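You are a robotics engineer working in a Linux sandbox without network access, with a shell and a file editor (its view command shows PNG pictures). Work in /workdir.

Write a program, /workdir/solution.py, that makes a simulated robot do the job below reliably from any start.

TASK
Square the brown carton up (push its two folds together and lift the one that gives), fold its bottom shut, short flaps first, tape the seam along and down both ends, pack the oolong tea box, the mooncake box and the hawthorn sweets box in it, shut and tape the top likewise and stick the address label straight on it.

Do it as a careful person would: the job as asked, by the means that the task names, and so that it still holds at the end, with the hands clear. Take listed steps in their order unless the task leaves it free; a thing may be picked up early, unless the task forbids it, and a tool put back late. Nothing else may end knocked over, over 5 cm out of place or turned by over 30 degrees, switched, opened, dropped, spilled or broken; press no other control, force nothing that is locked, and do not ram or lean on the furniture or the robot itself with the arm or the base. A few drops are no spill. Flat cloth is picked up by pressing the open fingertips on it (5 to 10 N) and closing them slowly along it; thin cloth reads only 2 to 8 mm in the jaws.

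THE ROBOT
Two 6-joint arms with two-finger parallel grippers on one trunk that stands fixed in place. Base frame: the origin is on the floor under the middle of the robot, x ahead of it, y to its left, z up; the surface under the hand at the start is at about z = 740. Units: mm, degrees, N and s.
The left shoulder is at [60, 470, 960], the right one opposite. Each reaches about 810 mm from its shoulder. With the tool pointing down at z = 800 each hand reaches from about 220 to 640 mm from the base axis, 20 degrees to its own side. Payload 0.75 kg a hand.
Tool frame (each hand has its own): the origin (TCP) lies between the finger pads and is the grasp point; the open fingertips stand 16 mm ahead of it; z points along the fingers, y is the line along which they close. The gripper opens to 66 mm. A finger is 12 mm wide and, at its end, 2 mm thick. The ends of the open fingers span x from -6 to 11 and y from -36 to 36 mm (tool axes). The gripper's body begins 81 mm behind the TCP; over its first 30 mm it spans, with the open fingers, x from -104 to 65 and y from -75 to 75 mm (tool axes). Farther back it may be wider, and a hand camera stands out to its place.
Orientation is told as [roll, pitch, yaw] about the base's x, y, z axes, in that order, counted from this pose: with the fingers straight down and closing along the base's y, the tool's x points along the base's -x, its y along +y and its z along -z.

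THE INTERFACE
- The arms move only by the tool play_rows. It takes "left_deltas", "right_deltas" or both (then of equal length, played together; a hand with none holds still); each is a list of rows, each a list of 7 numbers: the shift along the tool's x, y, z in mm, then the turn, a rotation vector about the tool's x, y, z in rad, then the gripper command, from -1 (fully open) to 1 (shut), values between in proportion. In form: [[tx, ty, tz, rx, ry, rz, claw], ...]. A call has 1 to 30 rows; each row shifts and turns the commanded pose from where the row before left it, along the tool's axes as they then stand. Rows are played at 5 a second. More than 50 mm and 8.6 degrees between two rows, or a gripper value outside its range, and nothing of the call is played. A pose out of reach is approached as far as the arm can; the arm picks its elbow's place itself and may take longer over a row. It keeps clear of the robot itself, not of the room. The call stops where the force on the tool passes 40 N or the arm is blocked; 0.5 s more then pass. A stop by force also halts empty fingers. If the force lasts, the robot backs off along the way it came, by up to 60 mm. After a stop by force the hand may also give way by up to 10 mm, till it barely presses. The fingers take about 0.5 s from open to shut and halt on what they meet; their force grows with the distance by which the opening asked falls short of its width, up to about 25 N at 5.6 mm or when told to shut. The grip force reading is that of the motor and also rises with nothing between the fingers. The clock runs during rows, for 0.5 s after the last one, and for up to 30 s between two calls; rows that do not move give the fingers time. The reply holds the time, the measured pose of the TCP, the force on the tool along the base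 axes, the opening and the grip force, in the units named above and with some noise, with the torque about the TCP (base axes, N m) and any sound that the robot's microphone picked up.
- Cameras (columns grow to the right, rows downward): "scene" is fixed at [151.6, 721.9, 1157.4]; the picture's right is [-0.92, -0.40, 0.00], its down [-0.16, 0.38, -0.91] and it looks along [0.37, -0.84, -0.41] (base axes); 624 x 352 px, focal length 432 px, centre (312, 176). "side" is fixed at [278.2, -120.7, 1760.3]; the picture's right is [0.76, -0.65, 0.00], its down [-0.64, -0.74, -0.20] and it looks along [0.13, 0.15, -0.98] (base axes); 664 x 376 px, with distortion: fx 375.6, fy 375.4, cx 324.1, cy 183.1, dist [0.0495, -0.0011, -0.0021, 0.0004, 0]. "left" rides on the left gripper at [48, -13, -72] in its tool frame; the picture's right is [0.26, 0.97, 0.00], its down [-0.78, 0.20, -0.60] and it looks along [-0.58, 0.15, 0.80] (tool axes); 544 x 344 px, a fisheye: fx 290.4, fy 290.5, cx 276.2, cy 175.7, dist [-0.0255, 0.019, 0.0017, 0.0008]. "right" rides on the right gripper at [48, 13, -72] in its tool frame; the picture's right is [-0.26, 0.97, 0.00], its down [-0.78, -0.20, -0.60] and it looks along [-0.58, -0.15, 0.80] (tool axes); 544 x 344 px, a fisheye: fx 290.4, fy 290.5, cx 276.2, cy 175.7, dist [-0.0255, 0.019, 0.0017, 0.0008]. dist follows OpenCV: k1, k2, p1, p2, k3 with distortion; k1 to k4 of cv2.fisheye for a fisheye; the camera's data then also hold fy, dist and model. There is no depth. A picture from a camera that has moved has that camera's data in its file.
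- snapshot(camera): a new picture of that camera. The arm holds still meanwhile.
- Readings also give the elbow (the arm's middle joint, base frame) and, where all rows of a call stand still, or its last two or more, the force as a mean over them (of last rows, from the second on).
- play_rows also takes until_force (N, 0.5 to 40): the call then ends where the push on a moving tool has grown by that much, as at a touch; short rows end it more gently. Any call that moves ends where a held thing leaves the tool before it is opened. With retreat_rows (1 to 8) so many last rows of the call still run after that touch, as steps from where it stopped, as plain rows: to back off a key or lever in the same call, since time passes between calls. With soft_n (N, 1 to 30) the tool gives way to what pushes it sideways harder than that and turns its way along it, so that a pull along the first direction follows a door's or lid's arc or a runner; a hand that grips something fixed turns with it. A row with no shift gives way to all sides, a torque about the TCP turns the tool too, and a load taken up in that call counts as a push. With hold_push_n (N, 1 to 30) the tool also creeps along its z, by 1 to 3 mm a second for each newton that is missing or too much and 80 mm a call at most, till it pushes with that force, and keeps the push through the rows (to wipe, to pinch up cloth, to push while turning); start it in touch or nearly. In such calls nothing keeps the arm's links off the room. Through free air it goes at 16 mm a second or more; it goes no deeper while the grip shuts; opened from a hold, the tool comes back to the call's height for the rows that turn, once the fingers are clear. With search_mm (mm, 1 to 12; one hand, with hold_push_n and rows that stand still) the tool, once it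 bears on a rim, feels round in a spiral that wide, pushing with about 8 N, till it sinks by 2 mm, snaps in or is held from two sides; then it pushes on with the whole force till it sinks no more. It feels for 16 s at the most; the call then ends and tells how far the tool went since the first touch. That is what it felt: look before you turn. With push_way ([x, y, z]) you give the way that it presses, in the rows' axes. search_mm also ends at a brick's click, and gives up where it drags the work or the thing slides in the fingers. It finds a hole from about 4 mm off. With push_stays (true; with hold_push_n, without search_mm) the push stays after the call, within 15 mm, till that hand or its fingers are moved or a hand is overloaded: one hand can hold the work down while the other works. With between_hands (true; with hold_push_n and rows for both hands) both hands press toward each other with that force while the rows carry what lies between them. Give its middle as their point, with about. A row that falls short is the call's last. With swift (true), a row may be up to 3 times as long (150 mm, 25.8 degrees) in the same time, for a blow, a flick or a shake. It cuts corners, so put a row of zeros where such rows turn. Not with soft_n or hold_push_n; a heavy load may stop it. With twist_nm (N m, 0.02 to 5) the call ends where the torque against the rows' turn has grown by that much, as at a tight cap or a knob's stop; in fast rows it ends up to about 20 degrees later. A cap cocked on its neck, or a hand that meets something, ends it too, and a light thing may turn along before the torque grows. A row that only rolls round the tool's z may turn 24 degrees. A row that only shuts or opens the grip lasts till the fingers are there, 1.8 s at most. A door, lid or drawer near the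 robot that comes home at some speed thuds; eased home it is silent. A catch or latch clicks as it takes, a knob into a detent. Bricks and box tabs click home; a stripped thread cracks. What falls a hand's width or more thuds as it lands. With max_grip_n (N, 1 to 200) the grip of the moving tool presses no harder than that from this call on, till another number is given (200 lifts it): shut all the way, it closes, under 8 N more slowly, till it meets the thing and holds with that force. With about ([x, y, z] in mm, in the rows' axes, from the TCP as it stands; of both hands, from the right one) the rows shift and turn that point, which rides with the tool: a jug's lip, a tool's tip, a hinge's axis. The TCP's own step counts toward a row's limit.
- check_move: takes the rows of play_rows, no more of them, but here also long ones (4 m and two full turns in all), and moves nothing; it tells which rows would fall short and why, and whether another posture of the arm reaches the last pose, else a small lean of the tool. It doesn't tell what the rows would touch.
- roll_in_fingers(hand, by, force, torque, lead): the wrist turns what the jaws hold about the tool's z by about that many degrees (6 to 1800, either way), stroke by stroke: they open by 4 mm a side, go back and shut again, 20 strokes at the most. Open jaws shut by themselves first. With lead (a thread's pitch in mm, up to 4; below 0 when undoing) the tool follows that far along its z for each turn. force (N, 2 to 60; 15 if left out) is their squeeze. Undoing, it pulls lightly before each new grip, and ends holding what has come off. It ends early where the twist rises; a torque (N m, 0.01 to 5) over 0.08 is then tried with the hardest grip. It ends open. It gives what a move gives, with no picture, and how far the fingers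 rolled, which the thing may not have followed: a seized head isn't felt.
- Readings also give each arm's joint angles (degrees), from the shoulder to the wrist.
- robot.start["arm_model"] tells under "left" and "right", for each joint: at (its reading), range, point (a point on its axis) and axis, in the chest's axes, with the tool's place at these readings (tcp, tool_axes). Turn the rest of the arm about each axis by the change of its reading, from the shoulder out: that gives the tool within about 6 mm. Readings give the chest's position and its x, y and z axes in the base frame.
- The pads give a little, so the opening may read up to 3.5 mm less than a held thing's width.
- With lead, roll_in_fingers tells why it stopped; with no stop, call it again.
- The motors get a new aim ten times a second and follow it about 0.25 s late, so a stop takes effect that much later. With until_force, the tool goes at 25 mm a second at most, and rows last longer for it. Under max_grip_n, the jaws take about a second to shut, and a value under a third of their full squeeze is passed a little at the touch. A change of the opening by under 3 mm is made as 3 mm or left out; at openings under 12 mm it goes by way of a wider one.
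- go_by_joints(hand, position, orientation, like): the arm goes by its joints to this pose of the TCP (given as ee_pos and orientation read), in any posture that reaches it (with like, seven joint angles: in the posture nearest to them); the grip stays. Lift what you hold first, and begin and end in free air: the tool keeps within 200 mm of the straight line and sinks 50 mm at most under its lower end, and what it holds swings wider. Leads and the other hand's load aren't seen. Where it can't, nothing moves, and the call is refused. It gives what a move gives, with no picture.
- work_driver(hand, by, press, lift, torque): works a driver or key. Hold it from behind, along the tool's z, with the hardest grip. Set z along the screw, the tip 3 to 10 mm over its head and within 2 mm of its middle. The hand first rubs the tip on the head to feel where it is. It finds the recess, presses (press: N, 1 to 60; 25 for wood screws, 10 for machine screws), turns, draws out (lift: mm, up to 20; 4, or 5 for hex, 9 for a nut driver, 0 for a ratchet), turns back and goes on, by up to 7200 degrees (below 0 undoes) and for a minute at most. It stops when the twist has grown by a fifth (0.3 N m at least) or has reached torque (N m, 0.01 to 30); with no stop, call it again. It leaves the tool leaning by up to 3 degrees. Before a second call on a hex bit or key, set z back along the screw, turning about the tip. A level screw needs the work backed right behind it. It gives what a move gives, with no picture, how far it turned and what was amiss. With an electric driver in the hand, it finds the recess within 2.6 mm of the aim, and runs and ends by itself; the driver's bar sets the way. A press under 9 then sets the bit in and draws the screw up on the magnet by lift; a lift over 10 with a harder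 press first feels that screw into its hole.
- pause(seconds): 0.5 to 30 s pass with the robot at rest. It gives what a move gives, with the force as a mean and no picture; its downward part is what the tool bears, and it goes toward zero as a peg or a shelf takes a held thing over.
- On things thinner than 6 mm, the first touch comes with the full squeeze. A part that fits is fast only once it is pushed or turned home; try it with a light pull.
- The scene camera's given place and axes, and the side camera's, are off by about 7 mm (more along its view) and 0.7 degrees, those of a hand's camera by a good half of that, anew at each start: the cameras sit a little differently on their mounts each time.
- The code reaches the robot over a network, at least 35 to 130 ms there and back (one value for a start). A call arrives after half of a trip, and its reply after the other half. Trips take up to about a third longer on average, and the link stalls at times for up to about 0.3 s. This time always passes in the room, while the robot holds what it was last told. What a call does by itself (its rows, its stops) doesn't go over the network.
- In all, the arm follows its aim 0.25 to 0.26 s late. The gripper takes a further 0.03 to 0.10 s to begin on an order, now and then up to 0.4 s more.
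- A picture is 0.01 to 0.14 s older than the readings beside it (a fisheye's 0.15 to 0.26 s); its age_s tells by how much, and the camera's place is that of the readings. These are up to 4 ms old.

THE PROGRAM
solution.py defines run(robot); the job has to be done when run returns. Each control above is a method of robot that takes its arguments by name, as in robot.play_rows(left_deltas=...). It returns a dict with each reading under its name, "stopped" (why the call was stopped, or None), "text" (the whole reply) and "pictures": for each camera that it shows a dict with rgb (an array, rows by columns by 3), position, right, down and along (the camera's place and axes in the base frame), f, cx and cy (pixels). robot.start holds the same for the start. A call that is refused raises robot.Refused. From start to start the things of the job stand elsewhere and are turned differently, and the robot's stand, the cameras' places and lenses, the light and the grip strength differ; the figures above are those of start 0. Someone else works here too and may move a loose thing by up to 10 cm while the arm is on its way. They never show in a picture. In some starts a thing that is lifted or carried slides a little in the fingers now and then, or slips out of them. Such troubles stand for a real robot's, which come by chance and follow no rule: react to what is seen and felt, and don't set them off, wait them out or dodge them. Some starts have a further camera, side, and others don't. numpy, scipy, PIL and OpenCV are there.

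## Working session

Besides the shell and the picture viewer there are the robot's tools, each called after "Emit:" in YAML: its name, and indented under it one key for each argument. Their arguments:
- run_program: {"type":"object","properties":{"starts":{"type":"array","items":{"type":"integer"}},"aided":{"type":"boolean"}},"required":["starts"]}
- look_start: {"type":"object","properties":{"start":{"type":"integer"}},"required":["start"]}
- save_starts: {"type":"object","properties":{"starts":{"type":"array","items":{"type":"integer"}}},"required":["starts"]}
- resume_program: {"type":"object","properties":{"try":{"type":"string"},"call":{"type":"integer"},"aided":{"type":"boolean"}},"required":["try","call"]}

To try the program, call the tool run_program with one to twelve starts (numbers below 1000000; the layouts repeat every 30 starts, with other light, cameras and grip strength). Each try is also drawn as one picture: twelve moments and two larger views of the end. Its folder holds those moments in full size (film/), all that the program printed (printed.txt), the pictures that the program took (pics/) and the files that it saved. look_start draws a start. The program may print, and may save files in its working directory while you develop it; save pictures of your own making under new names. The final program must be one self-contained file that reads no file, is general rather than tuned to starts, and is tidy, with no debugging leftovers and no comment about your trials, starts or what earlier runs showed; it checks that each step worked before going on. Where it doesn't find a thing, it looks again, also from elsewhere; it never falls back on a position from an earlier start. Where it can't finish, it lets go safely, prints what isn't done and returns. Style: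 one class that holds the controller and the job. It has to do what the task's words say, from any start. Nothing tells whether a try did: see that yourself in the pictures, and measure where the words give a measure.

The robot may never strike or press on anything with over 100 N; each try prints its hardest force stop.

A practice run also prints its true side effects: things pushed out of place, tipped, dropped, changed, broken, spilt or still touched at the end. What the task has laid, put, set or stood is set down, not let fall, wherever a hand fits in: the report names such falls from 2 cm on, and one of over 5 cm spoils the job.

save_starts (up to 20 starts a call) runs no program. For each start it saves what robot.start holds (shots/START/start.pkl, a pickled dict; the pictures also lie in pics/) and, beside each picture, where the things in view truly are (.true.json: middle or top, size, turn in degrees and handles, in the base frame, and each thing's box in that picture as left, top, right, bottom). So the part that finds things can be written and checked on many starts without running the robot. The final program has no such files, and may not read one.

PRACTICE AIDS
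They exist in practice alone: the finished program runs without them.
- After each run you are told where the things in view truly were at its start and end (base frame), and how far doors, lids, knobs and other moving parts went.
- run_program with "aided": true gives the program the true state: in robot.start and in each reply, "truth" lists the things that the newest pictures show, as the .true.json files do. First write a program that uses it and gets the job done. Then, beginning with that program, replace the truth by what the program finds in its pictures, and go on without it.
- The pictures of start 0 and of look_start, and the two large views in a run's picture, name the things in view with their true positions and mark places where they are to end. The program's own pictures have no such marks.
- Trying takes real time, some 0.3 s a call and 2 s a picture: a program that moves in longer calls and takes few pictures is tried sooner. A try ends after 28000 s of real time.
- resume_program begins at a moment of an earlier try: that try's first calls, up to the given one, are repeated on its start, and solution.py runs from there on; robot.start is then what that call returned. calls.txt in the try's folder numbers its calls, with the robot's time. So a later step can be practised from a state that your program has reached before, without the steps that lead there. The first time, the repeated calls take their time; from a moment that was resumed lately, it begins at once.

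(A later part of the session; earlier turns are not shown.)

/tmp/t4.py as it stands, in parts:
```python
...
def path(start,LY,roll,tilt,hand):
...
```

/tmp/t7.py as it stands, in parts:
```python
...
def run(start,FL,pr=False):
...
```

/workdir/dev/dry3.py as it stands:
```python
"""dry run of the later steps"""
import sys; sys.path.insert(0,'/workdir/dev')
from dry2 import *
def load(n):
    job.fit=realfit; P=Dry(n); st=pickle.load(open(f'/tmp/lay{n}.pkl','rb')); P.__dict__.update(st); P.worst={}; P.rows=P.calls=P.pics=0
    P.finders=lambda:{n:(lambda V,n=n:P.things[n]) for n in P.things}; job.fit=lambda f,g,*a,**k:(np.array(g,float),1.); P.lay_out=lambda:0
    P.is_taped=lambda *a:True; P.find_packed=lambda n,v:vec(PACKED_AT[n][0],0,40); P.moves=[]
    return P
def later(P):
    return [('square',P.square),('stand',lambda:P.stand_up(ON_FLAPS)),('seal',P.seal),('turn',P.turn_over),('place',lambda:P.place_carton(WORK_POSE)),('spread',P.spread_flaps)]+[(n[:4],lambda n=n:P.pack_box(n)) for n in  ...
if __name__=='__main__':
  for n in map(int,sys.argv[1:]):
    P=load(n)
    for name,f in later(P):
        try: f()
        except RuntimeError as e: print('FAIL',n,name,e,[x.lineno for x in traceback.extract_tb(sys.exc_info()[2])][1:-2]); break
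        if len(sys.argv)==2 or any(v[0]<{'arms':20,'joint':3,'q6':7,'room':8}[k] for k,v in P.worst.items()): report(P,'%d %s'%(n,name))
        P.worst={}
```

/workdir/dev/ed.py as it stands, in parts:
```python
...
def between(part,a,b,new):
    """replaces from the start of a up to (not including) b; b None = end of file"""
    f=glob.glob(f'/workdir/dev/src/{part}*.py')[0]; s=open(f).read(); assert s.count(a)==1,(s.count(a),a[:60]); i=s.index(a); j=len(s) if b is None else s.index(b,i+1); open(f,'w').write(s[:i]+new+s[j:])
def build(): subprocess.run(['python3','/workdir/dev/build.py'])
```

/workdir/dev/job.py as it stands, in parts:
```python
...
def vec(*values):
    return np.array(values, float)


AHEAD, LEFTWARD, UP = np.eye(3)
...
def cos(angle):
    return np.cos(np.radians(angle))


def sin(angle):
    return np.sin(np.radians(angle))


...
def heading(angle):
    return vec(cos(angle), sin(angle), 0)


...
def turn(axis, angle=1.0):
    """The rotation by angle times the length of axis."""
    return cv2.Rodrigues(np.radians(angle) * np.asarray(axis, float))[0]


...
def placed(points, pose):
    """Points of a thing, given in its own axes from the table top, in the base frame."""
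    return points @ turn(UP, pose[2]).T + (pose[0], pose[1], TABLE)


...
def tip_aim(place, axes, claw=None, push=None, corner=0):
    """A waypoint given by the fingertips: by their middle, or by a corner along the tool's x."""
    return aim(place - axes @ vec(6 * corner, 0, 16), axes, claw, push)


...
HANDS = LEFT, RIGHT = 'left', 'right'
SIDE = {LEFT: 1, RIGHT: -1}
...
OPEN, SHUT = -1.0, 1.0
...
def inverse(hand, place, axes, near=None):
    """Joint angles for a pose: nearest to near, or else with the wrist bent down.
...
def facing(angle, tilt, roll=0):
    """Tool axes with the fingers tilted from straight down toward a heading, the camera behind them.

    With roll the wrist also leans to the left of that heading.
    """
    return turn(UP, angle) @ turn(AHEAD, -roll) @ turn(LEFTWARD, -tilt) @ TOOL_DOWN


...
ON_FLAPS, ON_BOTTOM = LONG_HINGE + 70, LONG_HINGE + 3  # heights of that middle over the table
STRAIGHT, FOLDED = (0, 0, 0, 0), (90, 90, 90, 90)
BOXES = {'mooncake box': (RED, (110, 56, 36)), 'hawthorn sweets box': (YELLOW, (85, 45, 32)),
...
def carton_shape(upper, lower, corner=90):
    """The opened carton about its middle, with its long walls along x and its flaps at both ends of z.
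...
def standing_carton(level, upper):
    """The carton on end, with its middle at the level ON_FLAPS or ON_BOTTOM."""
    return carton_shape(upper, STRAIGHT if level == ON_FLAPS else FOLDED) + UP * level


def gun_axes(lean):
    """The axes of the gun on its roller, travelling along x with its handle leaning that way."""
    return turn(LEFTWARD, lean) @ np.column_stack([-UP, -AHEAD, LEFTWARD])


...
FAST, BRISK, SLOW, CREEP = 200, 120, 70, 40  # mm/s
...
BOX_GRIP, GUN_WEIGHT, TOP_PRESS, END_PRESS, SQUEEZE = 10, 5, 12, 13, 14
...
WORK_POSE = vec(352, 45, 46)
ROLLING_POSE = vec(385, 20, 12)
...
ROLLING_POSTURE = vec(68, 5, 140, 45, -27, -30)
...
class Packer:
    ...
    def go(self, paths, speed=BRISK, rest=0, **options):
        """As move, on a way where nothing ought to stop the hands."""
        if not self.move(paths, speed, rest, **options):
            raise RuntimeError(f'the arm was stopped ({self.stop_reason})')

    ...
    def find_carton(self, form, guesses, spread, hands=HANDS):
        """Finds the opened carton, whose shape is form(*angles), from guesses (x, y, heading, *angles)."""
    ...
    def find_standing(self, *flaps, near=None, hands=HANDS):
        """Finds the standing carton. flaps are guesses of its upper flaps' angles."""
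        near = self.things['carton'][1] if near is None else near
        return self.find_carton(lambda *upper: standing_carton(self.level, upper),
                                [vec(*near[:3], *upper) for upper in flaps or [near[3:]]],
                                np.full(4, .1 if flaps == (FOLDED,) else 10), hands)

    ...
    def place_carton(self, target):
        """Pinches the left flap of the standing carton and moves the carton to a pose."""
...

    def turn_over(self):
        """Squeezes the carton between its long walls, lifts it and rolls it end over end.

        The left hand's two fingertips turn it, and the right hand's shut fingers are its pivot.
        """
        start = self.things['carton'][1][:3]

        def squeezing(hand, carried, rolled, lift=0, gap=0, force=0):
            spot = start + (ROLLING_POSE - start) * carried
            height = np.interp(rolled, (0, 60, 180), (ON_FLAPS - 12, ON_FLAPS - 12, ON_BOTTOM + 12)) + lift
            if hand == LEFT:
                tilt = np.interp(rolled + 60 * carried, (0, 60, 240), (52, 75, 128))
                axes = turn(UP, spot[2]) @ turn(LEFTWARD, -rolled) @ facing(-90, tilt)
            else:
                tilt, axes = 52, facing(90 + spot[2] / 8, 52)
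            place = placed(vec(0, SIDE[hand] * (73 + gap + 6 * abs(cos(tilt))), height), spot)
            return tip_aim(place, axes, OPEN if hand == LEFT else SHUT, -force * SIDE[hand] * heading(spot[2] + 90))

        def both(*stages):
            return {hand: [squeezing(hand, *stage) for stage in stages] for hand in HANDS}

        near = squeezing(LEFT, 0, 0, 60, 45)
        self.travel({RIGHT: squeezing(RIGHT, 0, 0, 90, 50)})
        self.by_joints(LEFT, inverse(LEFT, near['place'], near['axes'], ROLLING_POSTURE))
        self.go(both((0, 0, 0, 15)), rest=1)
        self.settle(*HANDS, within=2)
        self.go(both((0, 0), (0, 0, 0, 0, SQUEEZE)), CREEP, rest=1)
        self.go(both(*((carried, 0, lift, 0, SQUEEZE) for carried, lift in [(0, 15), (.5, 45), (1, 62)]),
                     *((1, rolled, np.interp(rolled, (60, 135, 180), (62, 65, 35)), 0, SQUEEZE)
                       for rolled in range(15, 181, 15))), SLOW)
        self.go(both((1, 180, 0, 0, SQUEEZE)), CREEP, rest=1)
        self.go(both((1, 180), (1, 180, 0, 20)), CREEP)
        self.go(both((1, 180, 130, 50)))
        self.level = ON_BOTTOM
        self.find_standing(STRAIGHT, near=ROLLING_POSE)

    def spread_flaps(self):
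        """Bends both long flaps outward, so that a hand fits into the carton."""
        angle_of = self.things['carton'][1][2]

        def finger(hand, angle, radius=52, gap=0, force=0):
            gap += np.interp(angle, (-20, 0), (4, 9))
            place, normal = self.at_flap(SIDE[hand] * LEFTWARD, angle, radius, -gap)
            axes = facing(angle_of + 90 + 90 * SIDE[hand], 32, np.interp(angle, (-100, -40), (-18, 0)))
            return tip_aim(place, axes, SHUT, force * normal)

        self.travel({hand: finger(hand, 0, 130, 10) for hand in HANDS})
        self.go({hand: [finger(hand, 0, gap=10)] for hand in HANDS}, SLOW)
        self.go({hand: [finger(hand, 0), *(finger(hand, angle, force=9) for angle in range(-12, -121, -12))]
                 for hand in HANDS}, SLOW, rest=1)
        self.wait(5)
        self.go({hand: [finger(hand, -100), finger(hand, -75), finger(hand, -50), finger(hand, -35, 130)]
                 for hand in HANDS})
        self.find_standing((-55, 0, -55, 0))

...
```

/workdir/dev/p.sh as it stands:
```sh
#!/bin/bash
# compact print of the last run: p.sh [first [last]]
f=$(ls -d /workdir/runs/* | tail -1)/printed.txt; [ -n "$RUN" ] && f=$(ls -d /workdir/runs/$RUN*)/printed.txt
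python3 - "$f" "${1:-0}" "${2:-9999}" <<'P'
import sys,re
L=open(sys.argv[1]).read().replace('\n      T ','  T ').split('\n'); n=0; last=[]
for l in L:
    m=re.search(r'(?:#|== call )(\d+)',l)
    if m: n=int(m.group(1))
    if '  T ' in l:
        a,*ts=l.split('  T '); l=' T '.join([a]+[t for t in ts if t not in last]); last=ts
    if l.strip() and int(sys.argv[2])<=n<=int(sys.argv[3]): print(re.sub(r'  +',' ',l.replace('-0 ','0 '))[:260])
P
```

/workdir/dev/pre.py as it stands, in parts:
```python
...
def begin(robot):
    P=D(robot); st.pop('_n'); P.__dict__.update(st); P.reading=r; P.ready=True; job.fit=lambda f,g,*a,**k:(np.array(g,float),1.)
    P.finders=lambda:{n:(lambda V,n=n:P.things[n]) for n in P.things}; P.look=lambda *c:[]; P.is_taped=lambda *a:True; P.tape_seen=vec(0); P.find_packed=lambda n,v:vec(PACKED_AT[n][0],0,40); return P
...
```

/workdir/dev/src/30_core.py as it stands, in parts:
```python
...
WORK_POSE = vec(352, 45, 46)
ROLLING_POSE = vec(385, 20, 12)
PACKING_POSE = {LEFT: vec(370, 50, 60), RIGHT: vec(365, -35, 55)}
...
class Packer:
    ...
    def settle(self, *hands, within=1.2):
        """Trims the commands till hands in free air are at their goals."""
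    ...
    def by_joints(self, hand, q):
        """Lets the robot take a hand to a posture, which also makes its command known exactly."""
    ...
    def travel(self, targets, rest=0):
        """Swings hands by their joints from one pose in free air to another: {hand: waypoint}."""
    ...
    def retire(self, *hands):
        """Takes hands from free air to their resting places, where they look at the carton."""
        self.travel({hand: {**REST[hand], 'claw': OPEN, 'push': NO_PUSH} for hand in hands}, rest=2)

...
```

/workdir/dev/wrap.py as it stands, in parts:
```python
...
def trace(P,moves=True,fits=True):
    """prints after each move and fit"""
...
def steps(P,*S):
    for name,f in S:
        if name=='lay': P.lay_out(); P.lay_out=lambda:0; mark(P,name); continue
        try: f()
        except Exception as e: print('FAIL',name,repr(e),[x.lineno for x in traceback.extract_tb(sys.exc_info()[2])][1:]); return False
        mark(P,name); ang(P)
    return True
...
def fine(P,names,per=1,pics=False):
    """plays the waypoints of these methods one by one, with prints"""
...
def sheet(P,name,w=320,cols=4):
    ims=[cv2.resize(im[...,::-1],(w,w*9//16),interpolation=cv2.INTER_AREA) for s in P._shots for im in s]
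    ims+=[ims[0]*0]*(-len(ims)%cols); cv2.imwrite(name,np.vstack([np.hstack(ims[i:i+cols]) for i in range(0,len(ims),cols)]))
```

```bash
cd /workdir; cat >> /tmp/t7.py <<'E'
run(WORK_POSE,vec(392,0,24),True)
E
python3 /tmp/t7.py | sed -n 7,34p
```

```text
[[  70.   -5.  142.   73.  -21.  -55.]
 [  67.   11.  139.   43.  -27.  -26.]
 [  66.   12.  136.   43.  -25.  -27.]
 [  61.   17.  138.   18.  -33.   -9.]
 [  55.   22.  137.    0.  -43.   -0.]
 [  50.   29.  134.  -13.  -53.    4.]
 [  44.   35.  129.  -24.  -62.    6.]
 [  44.   28.  131.  -25.  -57.    9.]
 [  44.   22.  131.  -27.  -52.   12.]
 [  46.   24.  133.  -20.  -56.   -7.]
 [  47.   26.  133.  -17.  -62.  -24.]
 [  47.   28.  133.  -16.  -68.  -40.]
 [  46.   31.  132.  -19.  -72.  -55.]
 [  44.   32.  131.  -23.  -74.  -69.]
 [  42.   32.  130.  -27.  -74.  -82.]
 [  41.   31.  130.  -32.  -72.  -95.]
 [  39.   30.  129.  -36.  -69. -107.]
 [  39.   27.  129.  -39.  -63. -120.]
 [  40.   24.  129.  -40.  -57. -133.]
 [  42.   21.  130.  -37.  -50. -147.]
 [  45.   19.  131.  -30.  -43. -164.]
 [  45.   26.  130.  -27.  -49. -169.]
 [  45.   32.  129.  -25.  -54. -172.]
 [  43.   31.  133.  -26.  -56. -173.]
 [  42.   16.  138.  -32.  -47. -166.]
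 [  41.    2.  139.  -42.  -37. -153.]]
[[-33.  32.  86. -62.  52.  98.]
 [-37.  37.  90. -70.  46. 108.]
```

```bash
cd /workdir; cat > /tmp/e.py <<'E'
import sys; sys.path.insert(0,'dev'); from ed import *
between('50','    def turn_over(self):','    def spread_flaps(self):','''    def turn_over(self):
        """Squeezes the carton between its long walls, pushes it clear of the shelf and rolls it end over end.

        The right hand's shut fingers are the pivot. The left hand's two fingertips bear and turn
        the carton, for which they must stand nearly square on its wall.
        """
        start = self.things['carton'][1][:3]

        def squeezing(hand, pushed, rolled, lift=0, gap=0, force=0):
            spot = start + (ROLLING_POSE - start) * pushed
            if hand == LEFT:
                tilt = np.interp(rolled + 60 * pushed, (0, 60, 240), (52, 77, 108))
                axes = turn(UP, spot[2]) @ turn(LEFTWARD, -rolled) @ facing(-90, tilt)
            else:
                tilt, axes = 52, facing(90 + spot[2] / 8, 52)
            place = placed(vec(0, SIDE[hand] * (73 + gap + 6 * abs(cos(tilt))), 110 - 22 * pushed + lift), spot)
            return tip_aim(place, axes, OPEN if hand == LEFT else SHUT, -force * SIDE[hand] * heading(spot[2] + 90))

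        def both(*stages):
            return {hand: [squeezing(hand, *stage) for stage in stages] for hand in HANDS}

        near = squeezing(LEFT, 0, 0, 60, 45)
        self.travel({RIGHT: squeezing(RIGHT, 0, 0, 90, 50)})
        self.by_joints(LEFT, inverse(LEFT, near['place'], near['axes'], ROLLING_POSTURE))
        self.go(both((0, 0, 0, 15)))
        self.go(both(*((pushed, 0, 0, 0, 4) for pushed in (0, .3, .6)), (1, 0, 0, 0, 2), (1, 0, 0, 8)), CREEP, rest=1)
        self.settle(*HANDS, within=2)
        self.go(both((1, 0), (1, 0, 0, 0, SQUEEZE)), CREEP, rest=1)
        self.go(both(*((1, rolled, np.interp(rolled, (0, 15, 165, 180), (45, 68, 68, 40)), 0, SQUEEZE)
                       for rolled in range(0, 181, 15))), SLOW)
        self.go(both((1, 180, -3, 0, SQUEEZE)), CREEP, rest=1)
        self.go(both((1, 180), (1, 180, 0, 20)), CREEP)
        self.go(both((1, 180, 130, 50)))
        self.level = ON_BOTTOM
        self.find_standing(STRAIGHT, near=ROLLING_POSE)

''')
rep('30','ROLLING_POSE = vec(385, 20, 12)','ROLLING_POSE = vec(385, -5, 20)')
build()
E
python3 /tmp/e.py
cat > solution.py <<'E'
import sys; sys.path.insert(0,'/workdir/dev')
from wrap import *
def run(robot):
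    P=begin(robot); trace(P,False,True); fine(P,('turn_over',),3,('scene',))
    steps(P,('turn',P.turn_over),('place',lambda:P.place_carton(WORK_POSE)))
    sheet(P,'/workdir/v/s.png',cols=5,w=300)
    print('\n'*3000)
E
python3 dev/pre.py 232
```

```text
dry ok
```

Emit:
resume_program:
  try: "066_start7"
  call: 232
  aided: true

```text
start 7: the program ran to its end; ended at 432 s after 48 calls; force stops 0; side effects: none; picture: runs/075_start7/film.png
truly, at the start (base frame, mm): brown carton middle [420.0, 109.0, 742.0], turned -88.0 degrees; oolong tea box middle [336.0, -268.0, 760.0], turned 60.0 degrees; brown carton inside top [375.0, 107.0, 813.0], turned -88.0 degrees; mooncake box middle [459.0, -354.0, 758.0], turned 76.0 degrees; hawthorn sweets box middle [320.0, -436.0, 756.0], turned -87.0 degrees; address label middle [651.0, -282.0, 815.0], turned -79.0 degrees; brown carton left bottom flap middle [336.0, 135.0, 748.0], turned to 0.0 degrees (shut 90.0, open 0.0); brown carton front bottom flap middle [334.0, 105.0, 742.0], turned to 0.0 degrees (shut 90.0, open 0.0); brown carton left wall middle [419.0, 139.0, 748.0], turned to 2.0 degrees (shut 90.0, open 0.0); brown carton back bottom flap middle [339.0, -35.0, 751.0], turned to 0.0 degrees (shut 90.0, open 0.0); brown carton back wall middle [426.0, -31.0, 751.0], turned to 178.0 degrees (shut 90.0, open 0.0); brown carton right bottom flap middle [345.0, -65.0, 744.0], turned to -0.0 degrees (shut 90.0, open 0.0); brown carton left top flap middle [501.0, 142.0, 748.0], turned to 0.0 degrees (shut 90.0, open 0.0); brown carton front top flap middle [506.0, 112.0, 742.0], turned to 0.0 degrees (shut 90.0, open 0.0); brown carton right wall middle [427.0, -62.0, 744.0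], turned to 2.0 degrees (shut 90.0, open 0.0); brown carton back top flap middle [512.0, -28.0, 751.0], turned to 0.0 degrees (shut 90.0, open 0.0)
truly, at the end (base frame, mm): brown carton middle [304.0, 97.0, 792.0], turned 46.0 degrees; oolong tea box middle [294.0, -269.0, 760.0], turned 119.0 degrees; brown carton inside top [356.0, 47.0, 748.0], turned 46.0 degrees; mooncake box middle [459.0, -354.0, 758.0], turned 76.0 degrees; hawthorn sweets box middle [320.0, -436.0, 756.0], turned -87.0 degrees; address label middle [651.0, -282.0, 815.0], turned -79.0 degrees; brown carton front top flap middle [304.0, 98.0, 879.0], turned to -0.8 degrees (shut 90.0, open 0.0); brown carton right top flap middle [428.0, 121.0, 875.0], turned to 0.0 degrees (shut 90.0, open 0.0); brown carton left top flap middle [286.0, -25.0, 875.0], turned to -0.0 degrees (shut 90.0, open 0.0); brown carton back top flap middle [409.0, 0.0, 879.0], turned to 0.9 degrees (shut 90.0, open 0.0); brown carton right wall middle [428.0, 121.0, 792.0], turned to 88.5 degrees (shut 90.0, open 0.0); red tape gun middle [435.0, 357.0, 769.0], turned 11.0 degrees; brown carton left wall middle [286.0, -25.0, 792.0], turned to 88.5 degrees (shut 90.0, open 0.0); brown carton right bottom flap middle [404.0, 95.0, 746.0], turned to 90.0 degrees (shut 90.0, open 0.0); brown carton front bottom flap middle [330.0, 72.0, 742.0], turned to 90.3 degrees (shut 90.0, open 0.0); brown carton back wall middle [409.0, -1.0, 792.0], turned to 91.5 degrees (shut 90.0, open 0.0)
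truly, parts that move: brown carton left bottom flap turns from 90 (shut) to 0 (open) degrees: 0 at the start, 0 to 90.8 on the way, 90 at the end; brown carton front bottom flap turns from 90 (shut) to 0 (open) degrees: 0 at the start, 0 to 90.4 on the way, 90.3 at the end; brown carton left wall turns from 90 (shut) to 0 (open) degrees: 2 at the start, 2 to 88.6 on the way, 88.5 at the end; brown carton back bottom flap turns from 90 (shut) to 0 (open) degrees: 0 at the start, 0 to 90.4 on the way, 90.3 at the end; brown carton back wall turns from 90 (shut) to 0 (open) degrees: 178 at the start, 91.4 to 178 on the way, 91.5 at the end; brown carton right bottom flap turns from 90 (shut) to 0 (open) degrees: -0 at the start, -0 to 91 on the way, 90 at the end; brown carton left top flap turns from 90 (shut) to 0 (open) degrees: 0 at the start, 0 to 0 on the way, -0 at the end; brown carton front top flap turns from 90 (shut) to 0 (open) degrees: 0 at the start, -0.8 to 7.1 on the way, -0.8 at the end
```

```bash
cd /workdir; dev/p.sh
```

```text
 #235 l 270 113 858 lag -1 0 -2 F -2 3 2 w 65.9 || r 418 -34 864 lag 2 -1 4 F 1 0 2 w 0.0 T 296 94 861 y-133 t90 kb=90 fb=90 lb=90 lw=88 rb=91
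 #237 l 323 92 841 lag 0 1 -2 F -4 5 3 w 65.9 || r 407 -63 844 lag -3 1 -3 F 6 2 -2 w 0.0 T 342 84 861 y-149 t90 kb=90 fb=90 lb=90 lw=88 rb=90
 #239 l 351 87 832 lag 0 0 1 F 2 -1 0 w 65.9 || r 414 -98 836 lag -1 -1 -2 F 4 2 -3 w 0.0 T 374 70 861 y-159 t90 kb=90 fb=90 lb=90 lw=88 rb=90
 #241 r 416 -98 837 lag 1 0 0 F 5 3 -2 w 0.0
 #243 l 354 79 830 lag 0 0 -1 F -7 16 1 w 65.9 || r 412 -88 840 lag 0 2 2 F 5 -16 -1 w 0.0
 #245 l 355 80 895 lag 1 1 -3 F -5 15 2 w 65.9 || r 410 -88 903 lag -2 2 -3 F 7 -17 -3 w 0.0 T 359 64 930 y-160 t91 kb=90 fb=90 lb=90 lw=88 rb=90
 #247 l 353 78 892 lag -1 -1 -4 F -8 17 1 w 65.9 || r 412 -88 904 lag 0 1 -2 F 6 -16 -3 w 0.0 T 334 54 916 y-161 t90 kb=90 fb=90 lb=90 lw=88 rb=90
 #249 l 356 81 890 lag 0 2 -7 F -7 19 -4 w 65.9 || r 411 -87 906 lag -1 2 0 F 6 -18 -2 w 0.0 T 328 56 887 y22 t93 kb=90 fb=90 lb=90 lw=88 rb=90
 #251 l 357 81 896 lag 2 1 -4 F -2 16 -3 w 65.9 || r 412 -88 907 lag 1 2 1 F 8 -16 -3 w 0.0 T 343 59 866 y20 t93 kb=90 fb=90 lb=90 lw=88 rb=90
 #253 l 356 79 874 lag 1 -1 1 F -4 14 4 w 65.9 || r 412 -88 881 lag 0 1 3 F 6 -14 0 w 0.0 T 368 64 818 y19 t89 kb=90 fb=90 ft=6 lb=90 lw=88 rb=90
 #255 l 354 80 827 lag -1 1 -3 F -8 20 4 w 65.9 || r 415 -86 850 lag 3 3 16 F 4 -20 13 w 0.0 T 352 60 792 y21 t90 kb=90 fb=90 lb=90 lw=88 rb=90
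 #257 l 347 98 828 lag -1 -1 -5 F 1 -2 -3 w 65.9 || r 420 -108 844 lag 1 1 7 F 2 2 -2 w 0.0
 #259 l 338 125 958 lag 1 -2 -5 F 2 -2 -3 w 65.9 || r 430 -135 966 lag 1 1 -2 F -1 0 -3 w 0.0
 fit find_carton [377.9 -7.7 20.9 1. 1.2 -0.4 -0.3] 0.89
== call 267 t=414 turn
 fit find_carton [356.3 47.8 45.6 1.4 -0.8 0.4 0.6] 0.85
== call 280 t=432 place T 304 97 792 y46 t90 kb=90 fb=90 lb=90 lw=88 rb=90
```

View /workdir/v/s.png

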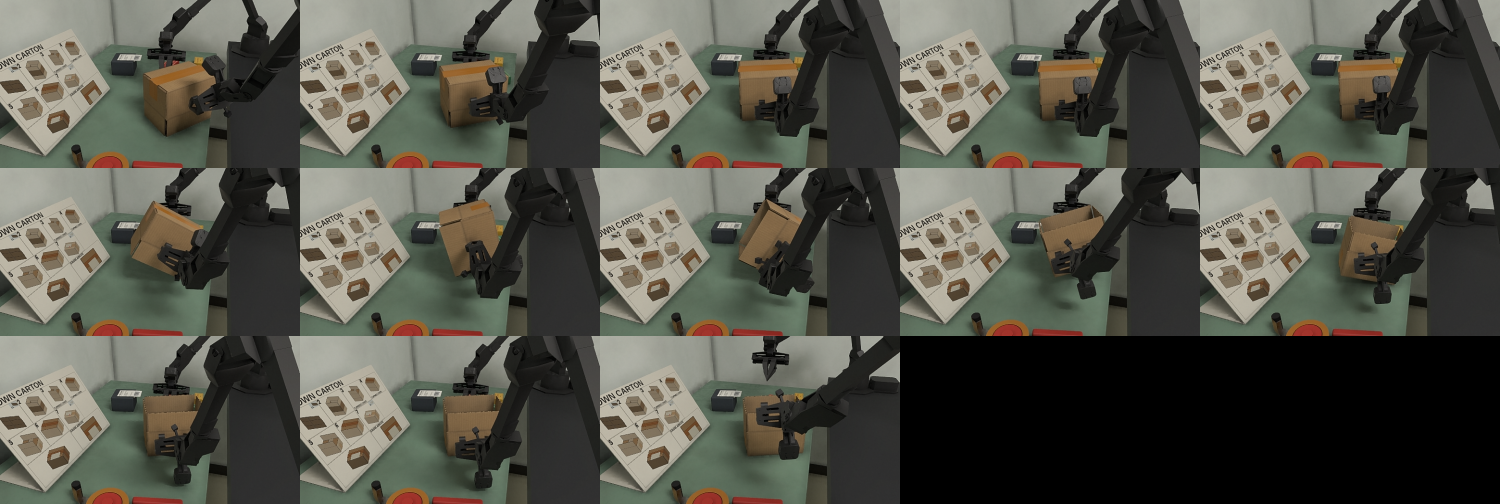

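```bash
cd /workdir; cat > /tmp/e.py <<'E'
import sys; sys.path.insert(0,'dev'); from ed import *
between('50','    def turn_over(self):','    def spread_flaps(self):','''    def turn_over(self):
        """Turns the carton from its open flaps onto its taped bottom."""
        pose = vec(*self.things['carton'][1][:3], 0)
        for _ in range(4):
            self.roll_carton(pose[:3], round(pose[3]))
            pose = self.find_carton(rolled_carton, [vec(*ROLLING_POSE, rolled) for rolled in (180, 90, 0)], (.01,))
            if pose[3] > 135:
                self.level = ON_BOTTOM
                self.things['carton'] = standing_carton(ON_BOTTOM, STRAIGHT), vec(*pose[:3], *STRAIGHT)
                return
        raise RuntimeError('the carton does not turn over')

    def roll_carton(self, start, done):
        """Pushes the carton clear of the shelf and rolls it on by quarter turns, squeezed between its long walls.

        The right hand's shut fingers are the pivot. The left hand's two fingertips bear and turn
        the carton, for which they must stand nearly square on its wall.
        """
        def squeezing(hand, rolled, wrist=0, lift=0, gap=0, force=0, pushed=1):
            spot = start + (ROLLING_POSE - start) * pushed
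            if hand == LEFT:
                tilt = 52 + 31 * pushed
                axes = turn(UP, spot[2]) @ turn(LEFTWARD, wrist) @ facing(-90, tilt)
            else:
                tilt, axes = 52, facing(90 + spot[2] / 8, 52)
            place = vec(0, SIDE[hand] * (73 + gap + 6 * cos(tilt)), pivot_height(rolled) + lift + 13 * (1 - pushed))
            push = -force * SIDE[hand] * heading(spot[2] + 90)
            return tip_aim(placed(place, spot), axes, OPEN if hand == LEFT else SHUT, push)

        def both(*stages):
            return {hand: [squeezing(hand, *stage) for stage in stages] for hand in HANDS}

        near = squeezing(LEFT, done, lift=60, gap=45, pushed=0)
        self.travel({RIGHT: squeezing(RIGHT, done, lift=90, gap=50, pushed=0)})
        self.by_joints(LEFT, inverse(LEFT, near['place'], near['axes'], ROLLING_POSTURE))
        self.go(both((done, 0, 0, 15, 0, 0)))
        self.go(both(*((done, 0, 0, 0, 4, pushed) for pushed in (0, .3, .6)), (done, 0, 0, 0, 2), (done, 0, 0, 12)), CREEP)
        for first in range(done, 180, 90):
            last = first + 90
            self.go(both((first, 0, 0, 15), (first, first, 0, 12)), rest=1)
            self.settle(*HANDS, within=2)
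            self.go(both((first, first), (first, first, 0, 0, SQUEEZE)), CREEP, rest=1)
            self.go(both(*((first + part, first - part, 20, 0, SQUEEZE) for part in range(0, 91, 15))), SLOW)
            self.go(both((last, first - 90, -2, 0, SQUEEZE), (last, first - 90), (last, first - 90, 0, 15)), CREEP)
        self.go(both((180, 0, 70, 35, 0, .8), (180, 0, 140, 50, 0, .6)))

''')
rep('20','def gun_axes(lean):','''def pivot_height(rolled):
    """The height of the point by which the carton is squeezed, when rolled so far off its open flaps."""
    return 103 * sin(rolled) + max((ON_FLAPS - PIVOT) * cos(rolled), -(ON_BOTTOM + PIVOT) * cos(rolled))


def rolled_carton(rolled):
    """The carton with its bottom shut, about that point."""
    return (carton_shape(FOLDED, STRAIGHT) + UP * PIVOT) @ turn(LEFTWARD, -rolled).T + UP * pivot_height(rolled)


def gun_axes(lean):''')
rep('20','STRAIGHT, FOLDED =','PIVOT = 24  # from that middle toward the open end\nSTRAIGHT, FOLDED =')
build()
E
python3 /tmp/e.py; python3 dev/dry3.py 7; python3 dev/dry3.py $(seq 0 29) | grep -i "turn\|FAIL"; sed -n 1,200p dev/dry2.py | grep -n "def report" -A8
```

```text
7 square t=47 calls 12 pics 4 arms 118 joint 23 q6 34 room 8 <square.raise_walls ('l', 46, array([393., 322., 806.]))>
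7 stand t=67 calls 21 pics 8 arms 158 joint 22 q6 36 room 18
7 seal t=225 calls 76 pics 28 arms 5 <seal.lay_tape (116, 39)> joint 23 q6 20 room -49 <release.bear ('l', 0, array([381., 336., 749.]))>
7 turn t=271 calls 91 pics 32 arms 149 joint 21 q6 22 room -24 <turn_over.roll_carton ('l', 61, array([177., 158., 811.]))>
7 place t=286 calls 99 pics 36 arms 188 joint 35 q6 64 room 99
7 spread t=304 calls 104 pics 40 arms 42 joint 30 q6 27 room 99
7 oolo t=359 calls 128 pics 57 arms 146 joint 23 q6 28 room 14
7 moon t=395 calls 144 pics 70 arms 198 joint 22 q6 42 room 26
7 hawt t=430 calls 160 pics 83 arms 192 joint 25 q6 26 room 44
7 seal t=594 calls 215 pics 103 arms 5 <seal.lay_tape (116, 39)> joint 19 q6 16 room -49 <release.bear ('l', 0, array([381., 336., 749.]))>
7 label t=649 calls 240 pics 107 arms 35 joint 28 q6 23 room 7 <label.stick_label ('r', 29, array([ 188., -110.,  842.]))>
0 seal t=234 calls 78 pics 28 arms 5 <seal.lay_tape (116, 39)> joint 3 <return_gun.travel ('l', array([ 12.,  27.,  47.,   0., 106., 172.]))> q6 20 room -49 <release.bear ('l', 0, array([507., 392., 749.]))>
0 turn t=280 calls 93 pics 32 arms 149 joint 21 q6 22 room -24 <turn_over.roll_carton ('l', 61, array([177., 158., 811.]))>
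0 seal t=616 calls 219 pics 103 arms 5 <seal.lay_tape (116, 39)> joint 3 <return_gun.travel ('l', array([ 12.,  27.,  47.,  -0., 106., 172.]))> q6 16 room -49 <release.bear ('l', 0, array([507., 392., 749.]))>
1 turn t=272 calls 91 pics 32 arms 149 joint 21 q6 22 room -24 <turn_over.roll_carton ('l', 61, array([177., 158., 811.]))>
2 turn t=272 calls 91 pics 32 arms 149 joint 21 q6 22 room -24 <turn_over.roll_carton ('l', 61, array([177., 158., 811.]))>
3 turn t=272 calls 91 pics 32 arms 149 joint 21 q6 22 room -24 <turn_over.roll_carton ('l', 61, array([177., 158., 811.]))>
4 turn t=269 calls 91 pics 32 arms 149 joint 21 q6 22 room -24 <turn_over.roll_carton ('l', 61, array([177., 158., 811.]))>
5 turn t=272 calls 91 pics 32 arms 149 joint 21 q6 22 room -24 <turn_over.roll_carton ('l', 61, array([177., 158., 811.]))>
6 turn t=280 calls 93 pics 32 arms 149 joint 21 q6 22 room -24 <turn_over.roll_carton ('l', 61, array([177., 158., 811.]))>
7 turn t=271 calls 91 pics 32 arms 149 joint 21 q6 22 room -24 <turn_over.roll_carton ('l', 61, array([177., 158., 811.]))>
8 turn t=271 calls 91 pics 32 arms 149 joint 21 q6 22 room -24 <turn_over.roll_carton ('l', 61, array([177., 158., 811.]))>
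9 turn t=280 calls 93 pics 32 arms 149 joint 21 q6 22 room -24 <turn_over.roll_carton ('l', 61, array([177., 158., 811.]))>
10 turn t=269 calls 91 pics 32 arms 149 joint 21 q6 22 room -24 <turn_over.roll_carton ('l', 61, array([177., 158., 811.]))>
11 turn t=271 calls 91 pics 32 arms 149 joint 21 q6 22 room -24 <turn_over.roll_carton ('l', 61, array([177., 158., 811.]))>
12 turn t=272 calls 91 pics 32 arms 149 joint 21 q6 22 room -24 <turn_over.roll_carton ('l', 61, array([177., 158., 811.]))>
13 turn t=270 calls 91 pics 32 arms 149 joint 21 q6 22 room -24 <turn_over.roll_carton ('l', 61, array([177., 158., 811.]))>
14 turn t=274 calls 92 pics 32 arms 149 joint 21 q6 22 room -24 <turn_over.roll_carton ('l', 61, array([177., 158., 811.]))>
15 turn t=270 calls 91 pics 32 arms 149 joint 21 q6 22 room -24 <turn_over.roll_carton ('l', 61, array([177., 158., 811.]))>
16 turn t=270 calls 91 pics 32 arms 149 joint 21 q6 22 room -24 <turn_over.roll_carton ('l', 61, array([177., 158., 811.]))>
17 turn t=272 calls 91 pics 32 arms 149 joint 21 q6 22 room -24 <turn_over.roll_carton ('l', 61, array([177., 158., 811.]))>
18 turn t=270 calls 91 pics 32 arms 149 joint 21 q6 22 room -24 <turn_over.roll_carton ('l', 61, array([177., 158., 811.]))>
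19 turn t=271 calls 91 pics 32 arms 149 joint 21 q6 22 room -24 <turn_over.roll_carton ('l', 61, array([177., 158., 811.]))>
20 turn t=277 calls 92 pics 32 arms 149 joint 21 q6 22 room -24 <turn_over.roll_carton ('l', 61, array([177., 158., 811.]))>
21 turn t=271 calls 91 pics 32 arms 149 joint 21 q6 22 room -24 <turn_over.roll_carton ('l', 61, array([177., 158., 811.]))>
22 turn t=270 calls 91 pics 32 arms 149 joint 21 q6 22 room -24 <turn_over.roll_carton ('l', 61, array([177., 158., 811.]))>
23 turn t=280 calls 93 pics 32 arms 149 joint 21 q6 22 room -24 <turn_over.roll_carton ('l', 61, array([177., 158., 811.]))>
24 turn t=272 calls 91 pics 32 arms 149 joint 21 q6 22 room -24 <turn_over.roll_carton ('l', 61, array([177., 158., 811.]))>
25 turn t=271 calls 91 pics 32 arms 149 joint 21 q6 22 room -24 <turn_over.roll_carton ('l', 61, array([177., 158., 811.]))>
26 turn t=269 calls 91 pics 32 arms 149 joint 21 q6 22 room -24 <turn_over.roll_carton ('l', 61, array([177., 158., 811.]))>
27 turn t=271 calls 91 pics 32 arms 149 joint 21 q6 22 room -24 <turn_over.roll_carton ('l', 61, array([177., 158., 811.]))>
28 turn t=270 calls 91 pics 32 arms 149 joint 21 q6 22 room -24 <turn_over.roll_carton ('l', 61, array([177., 158., 811.]))>
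29 turn t=270 calls 91 pics 32 arms 149 joint 21 q6 22 room -24 <turn_over.roll_carton ('l', 61, array([177., 158., 811.]))>
68:def report(P,tag):
69-    print(tag,'t=%d calls %d pics %d'%(P.rows/5,P.calls,P.pics),*['%s %.0f'%(k,v[0])+(' <%s %s>'%v[1:] if v[0]<{'arms':20,'joint':3,'q6':7,'room':8}[k] else '') for k,v in sorted(P.worst.items())]); P.worst={}
70-if __name__=='__main__':
71-    ims=[]
72-    for n in map(int,sys.argv[1:]) if sys.argv[1:] else range(30):
73-        job.fit=realfit; P=Dry(n); start={}; P.paths=[]; P.moves=[]
74-        try:
75-            P.survey(); start=dict(P.things); P.lay_out()
76-        except RuntimeError as e: print('FAIL',e)
```

```bash
cd /workdir; cat > /tmp/t8.py <<'E'
import sys; sys.path.insert(0,'/workdir/dev')
from dry3 import *
for RP in (vec(395,-5,10),vec(395,-15,14),vec(405,-10,14),vec(400,-10,8)):
    job.ROLLING_POSE=RP; W=[]
    for n in range(30):
        P=load(n); P.level=ON_FLAPS; P.things['carton']=standing_carton(ON_FLAPS,FOLDED),vec(*WORK_POSE,*FOLDED); P.retire(*HANDS); P.worst={}
        try: P.turn_over(); w=dict(P.worst); P.worst={}; P.place_carton(WORK_POSE); W.append((round(w['room'][0]),n,w['room'][2],round(w['joint'][0]),round(w['q6'][0]),round(P.worst['joint'][0])))
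        except RuntimeError as e: print(RP,n,e); break
    print(RP,*sorted(W,key=lambda w:w[0])[:4],sep='\n   ')
E
python3 /tmp/t8.py
```

```text
[395.  -5.  10.]
   (7, 12, ('l', 84, array([369., 299., 843.])), 24, 22, 30)
   (7, 21, ('l', 84, array([369., 299., 843.])), 24, 22, 30)
   (8, 7, ('l', 72, array([342., 318., 806.])), 24, 22, 30)
   (10, 16, ('l', 75, array([336., 329., 808.])), 24, 22, 30)
[395. -15.  14.]
   (4, 25, ('r', 6, array([ 425., -123.,  819.])), 24, 22, 27)
   (7, 12, ('l', 84, array([347., 293., 843.])), 24, 22, 27)
   (8, 21, ('l', 72, array([320., 303., 806.])), 24, 22, 27)
   (10, 7, ('l', 72, array([312., 317., 808.])), 24, 22, 27)
[405. -10.  14.]
   (4, 25, ('r', 6, array([ 435., -118.,  819.])), 24, 22, 26)
   (7, 12, ('l', 84, array([357., 298., 843.])), 24, 22, 26)
   (8, 7, ('l', 72, array([330., 308., 806.])), 24, 22, 26)
   (8, 21, ('l', 72, array([330., 308., 806.])), 24, 22, 26)
[400. -10.   8.]
   (7, 12, ('l', 84, array([384., 301., 843.])), 23, 22, 25)
   (7, 21, ('l', 84, array([329., 296., 843.])), 23, 22, 25)
   (8, 7, ('l', 72, array([359., 315., 806.])), 23, 22, 25)
   (9, 25, ('r', 10, array([ 425., -125.,  824.])), 23, 22, 25)
```

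```bash
cd /workdir; python3 - <<'E'
import sys; sys.path.insert(0,'dev'); from ed import *
rep('30','ROLLING_POSE = vec(385, -5, 20)','ROLLING_POSE = vec(393, -8, 11)'); build()
E
cat > solution.py <<'E'
import sys; sys.path.insert(0,'/workdir/dev')
from wrap import *
def run(robot):
    P=begin(robot); trace(P,False,True); fine(P,('roll_carton','spread_flaps'),4,('scene',))
    steps(P,('turn',P.turn_over),('place',lambda:P.place_carton(WORK_POSE)),('spread',P.spread_flaps))
    sheet(P,'/workdir/v/s.png',cols=6,w=300)
    print('\n'*3000)
E
python3 dev/pre.py 232
```

```text
dry ok
```

Emit:
resume_program:
  try: "066_start7"
  call: 232
  aided: true

```text
start 7: the program ran to its end; ended at 465 s after 70 calls; force stops 0; side effects: none; picture: runs/076_start7/film.png
truly, at the start (base frame, mm): brown carton middle [420.0, 109.0, 742.0], turned -88.0 degrees; oolong tea box middle [336.0, -268.0, 760.0], turned 60.0 degrees; brown carton inside top [375.0, 107.0, 813.0], turned -88.0 degrees; mooncake box middle [459.0, -354.0, 758.0], turned 76.0 degrees; hawthorn sweets box middle [320.0, -436.0, 756.0], turned -87.0 degrees; address label middle [651.0, -282.0, 815.0], turned -79.0 degrees; brown carton left bottom flap middle [336.0, 135.0, 748.0], turned to 0.0 degrees (shut 90.0, open 0.0); brown carton front bottom flap middle [334.0, 105.0, 742.0], turned to 0.0 degrees (shut 90.0, open 0.0); brown carton left wall middle [419.0, 139.0, 748.0], turned to 2.0 degrees (shut 90.0, open 0.0); brown carton back bottom flap middle [339.0, -35.0, 751.0], turned to 0.0 degrees (shut 90.0, open 0.0); brown carton back wall middle [426.0, -31.0, 751.0], turned to 178.0 degrees (shut 90.0, open 0.0); brown carton right bottom flap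 middle [345.0, -65.0, 744.0], turned to -0.0 degrees (shut 90.0, open 0.0); brown carton left top flap middle [501.0, 142.0, 748.0], turned to 0.0 degrees (shut 90.0, open 0.0); brown carton front top flap middle [506.0, 112.0, 742.0], turned to 0.0 degrees (shut 90.0, open 0.0); brown carton right wall middle [427.0, -62.0, 744.0], turned to 2.0 degrees (shut 90.0, open 0.0); brown carton back top flap middle [512.0, -28.0, 751.0], turned to 0.0 degrees (shut 90.0, open 0.0)
truly, at the end (base frame, mm): brown carton middle [301.0, 101.0, 792.0], turned 45.0 degrees; oolong tea box middle [294.0, -269.0, 760.0], turned 119.0 degrees; brown carton inside top [352.0, 50.0, 748.0], turned 45.0 degrees; mooncake box middle [459.0, -354.0, 758.0], turned 76.0 degrees; hawthorn sweets box middle [320.0, -436.0, 756.0], turned -87.0 degrees; address label middle [651.0, -282.0, 815.0], turned -79.0 degrees; brown carton front top flap middle [277.0, 125.0, 854.0], turned to -72.7 degrees (shut 90.0, open 0.0); brown carton right top flap middle [425.0, 124.0, 875.0], turned to 0.1 degrees (shut 90.0, open 0.0); brown carton left top flap middle [282.0, -21.0, 875.0], turned to 0.0 degrees (shut 90.0, open 0.0); brown carton right wall middle [425.0, 124.0, 792.0], turned to 88.6 degrees (shut 90.0, open 0.0); brown carton back top flap middle [430.0, -23.0, 851.0], turned to -77.3 degrees (shut 90.0, open 0.0); red tape gun middle [435.0, 357.0, 769.0], turned 11.0 degrees; brown carton left wall middle [282.0, -21.0, 792.0], turned to 88.6 degrees (shut 90.0, open 0.0); brown carton right bottom flap middle [401.0, 98.0, 746.0], turned to 90.0 degrees (shut 90.0, open 0.0); brown carton front bottom flap middle [327.0, 76.0, 742.0], turned to 90.3 degrees (shut 90.0, open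 0.0); brown carton back wall middle [406.0, 2.0, 792.0], turned to 91.4 degrees (shut 90.0, open 0.0)
truly, parts that move: brown carton left bottom flap turns from 90 (shut) to 0 (open) degrees: 0 at the start, 0 to 90.8 on the way, 90 at the end; brown carton front bottom flap turns from 90 (shut) to 0 (open) degrees: 0 at the start, 0 to 90.4 on the way, 90.3 at the end; brown carton left wall turns from 90 (shut) to 0 (open) degrees: 2 at the start, 2 to 88.6 on the way, 88.6 at the end; brown carton back bottom flap turns from 90 (shut) to 0 (open) degrees: 0 at the start, 0 to 90.4 on the way, 90.3 at the end; brown carton back wall turns from 90 (shut) to 0 (open) degrees: 178 at the start, 91.4 to 178 on the way, 91.4 at the end; brown carton right bottom flap turns from 90 (shut) to 0 (open) degrees: -0 at the start, -0 to 91 on the way, 90 at the end; brown carton left top flap turns from 90 (shut) to 0 (open) degrees: 0 at the start, 0 to 0 on the way, 0 at the end; brown carton front top flap turns from 90 (shut) to 0 (open) degrees: 0 at the start, -124 to 1.5 on the way, -72.7 at the end
```

```bash
cd /workdir; dev/p.sh
```

```text
 #235 l 270 112 858 lag -1 0 -2 F -2 3 2 w 65.9 || r 418 -34 865 lag 3 -1 5 F 1 1 2 w 0.0 T 296 94 861 y-133 t90 kb=90 fb=90 lb=90 lw=88 rb=91
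 #237 l 375 80 840 lag -1 0 1 F -3 2 4 w 65.9 || r 405 -95 845 lag -3 1 -2 F 4 2 -3 w 0.0 T 392 67 861 y-169 t90 kb=90 fb=90 lb=90 lw=88 rb=90
 #239 l 373 91 837 lag 0 -1 -2 F 2 -2 -3 w 65.9 || r 410 -108 844 lag -1 0 -3 F 4 4 -2 w 0.0
 #241 l 374 92 837 lag 0 1 -2 F -2 3 0 w 65.9 || r 410 -107 846 lag 0 1 -1 F 2 -1 -2 w 0.0
 #243 l 374 91 839 lag 0 -1 0 F -1 1 -1 w 65.9
 #245 l 376 79 842 lag 0 -1 3 F -8 22 6 w 65.9 || r 409 -95 847 lag 1 1 0 F 1 -20 1 w 0.0 T 392 65 861 y-169 t90 kb=90 fb=90 lb=90 lw=88 rb=90
 #247 l 374 78 899 lag -1 -2 -3 F 0 13 -4 w 65.9 || r 406 -95 907 lag -2 1 -5 F 3 -16 -3 w 0.0 T 374 62 923 y-169 t91 kb=90 fb=90 lb=90 lw=88 rb=90
 #249 l 373 79 861 lag -1 -1 -2 F -5 19 2 w 65.9 || r 405 -94 875 lag -2 2 2 F 5 -17 2 w 0.0 T 360 61 876 y-178 t90 kb=90 fb=90 lb=90 lw=88 rb=90
 #251 l 369 94 840 lag -2 0 -3 F 2 -3 -4 w 65.9 || r 411 -111 852 lag 0 -1 -1 F 4 3 -2 w 0.0 T 359 57 843 y-77 t89 kb=90 fb=90 lb=90 lw=88 rb=90
 #253 l 376 91 844 lag 0 -1 1 F -2 1 3 w 65.9 || r 410 -108 854 lag -1 -1 1 F 0 -1 -1 w 0.0
 #255 l 378 79 846 lag 1 -2 3 F -7 21 5 w 65.9 || r 408 -96 854 lag 0 0 1 F 1 -22 1 w 0.0 T 361 58 845 y-78 t89 kb=90 fb=90 lb=90 lw=88 rb=90
 #257 l 377 80 886 lag -1 -1 -3 F 1 13 -4 w 65.9 || r 406 -94 893 lag -2 1 -5 F 2 -16 -3 w 0.0 T 367 63 870 y11 t92 kb=90 fb=90 lb=90 lw=88 rb=90
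 #259 l 375 80 839 lag -1 0 -1 F -6 18 3 w 65.9 || r 407 -94 851 lag -1 2 3 F 5 -16 1 w 0.0 T 382 65 818 y11 t90 kb=90 fb=90 lb=90 lw=88 rb=90
 #261 l 373 93 817 lag 0 -1 -3 F 3 -2 -3 w 65.9 || r 411 -112 826 lag 0 -1 -1 F 4 2 -3 w 0.0 T 382 64 792 y11 t90 kb=90 fb=90 lb=90 lw=88 rb=90
 #263 l 316 137 970 lag 2 -1 1 F 3 -2 -2 w 65.9 || r 432 -116 970 lag 2 -1 -3 F 0 0 -2 w 0.0
 fit find_carton [395.8 -8.1 11.1 180. ] 0.88
== call 271 t=425 turn
 fit find_carton [355.3 47.1 45.5 1.1 -0.5 0.6 0.1] 0.84
== call 284 t=443 place T 303 97 792 y46 t90 kb=90 fb=90 lb=90 lw=88 rb=90
 #286 l 324 88 912 lag -1 -1 1 F 1 0 2 w 0.0 || r 384 4 915 lag -2 -1 5 F 2 2 1 w 0.6
 #288 l 290 121 898 lag -2 0 -5 F 8 -9 2 w 0.0 || r 418 -29 901 lag -1 -2 -2 F -2 9 3 w 0.0 T 300 100 792 y46 t90 kb=90 kt=-39 fb=90 ft=-34 lb=90 lw=88 rb=90
 #290 l 272 139 865 lag 0 -1 -2 F 3 -6 4 w 0.0 || r 434 -46 863 lag -4 0 -5 F 0 5 6 w 0.0 T 300 100 792 y46 t90 kb=90 kt=-89 fb=90 ft=-84 lb=90 lw=88 rb=90
 #292 l 276 138 835 lag 1 0 0 F -5 1 7 w 0.0 || r 427 -41 831 lag -9 3 -4 F 3 1 6 w 0.3 T 300 100 792 y45 t90 kb=90 kt=-129 fb=90 ft=-123 lb=90 lw=88 rb=90
 #295 l 260 152 966 lag 0 0 -1 F 0 0 -2 w 0.0 || r 450 -58 963 lag 0 0 -5 F 0 0 -3 w 0.6 T 301 101 792 y45 t90 kb=90 kt=-77 fb=90 ft=-72 lb=90 lw=88 rb=90
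 fit find_carton [353.1 50.3 45.6 -78.3 0.3 -74.7 0.9] 0.88
== call 302 t=465 spread
```

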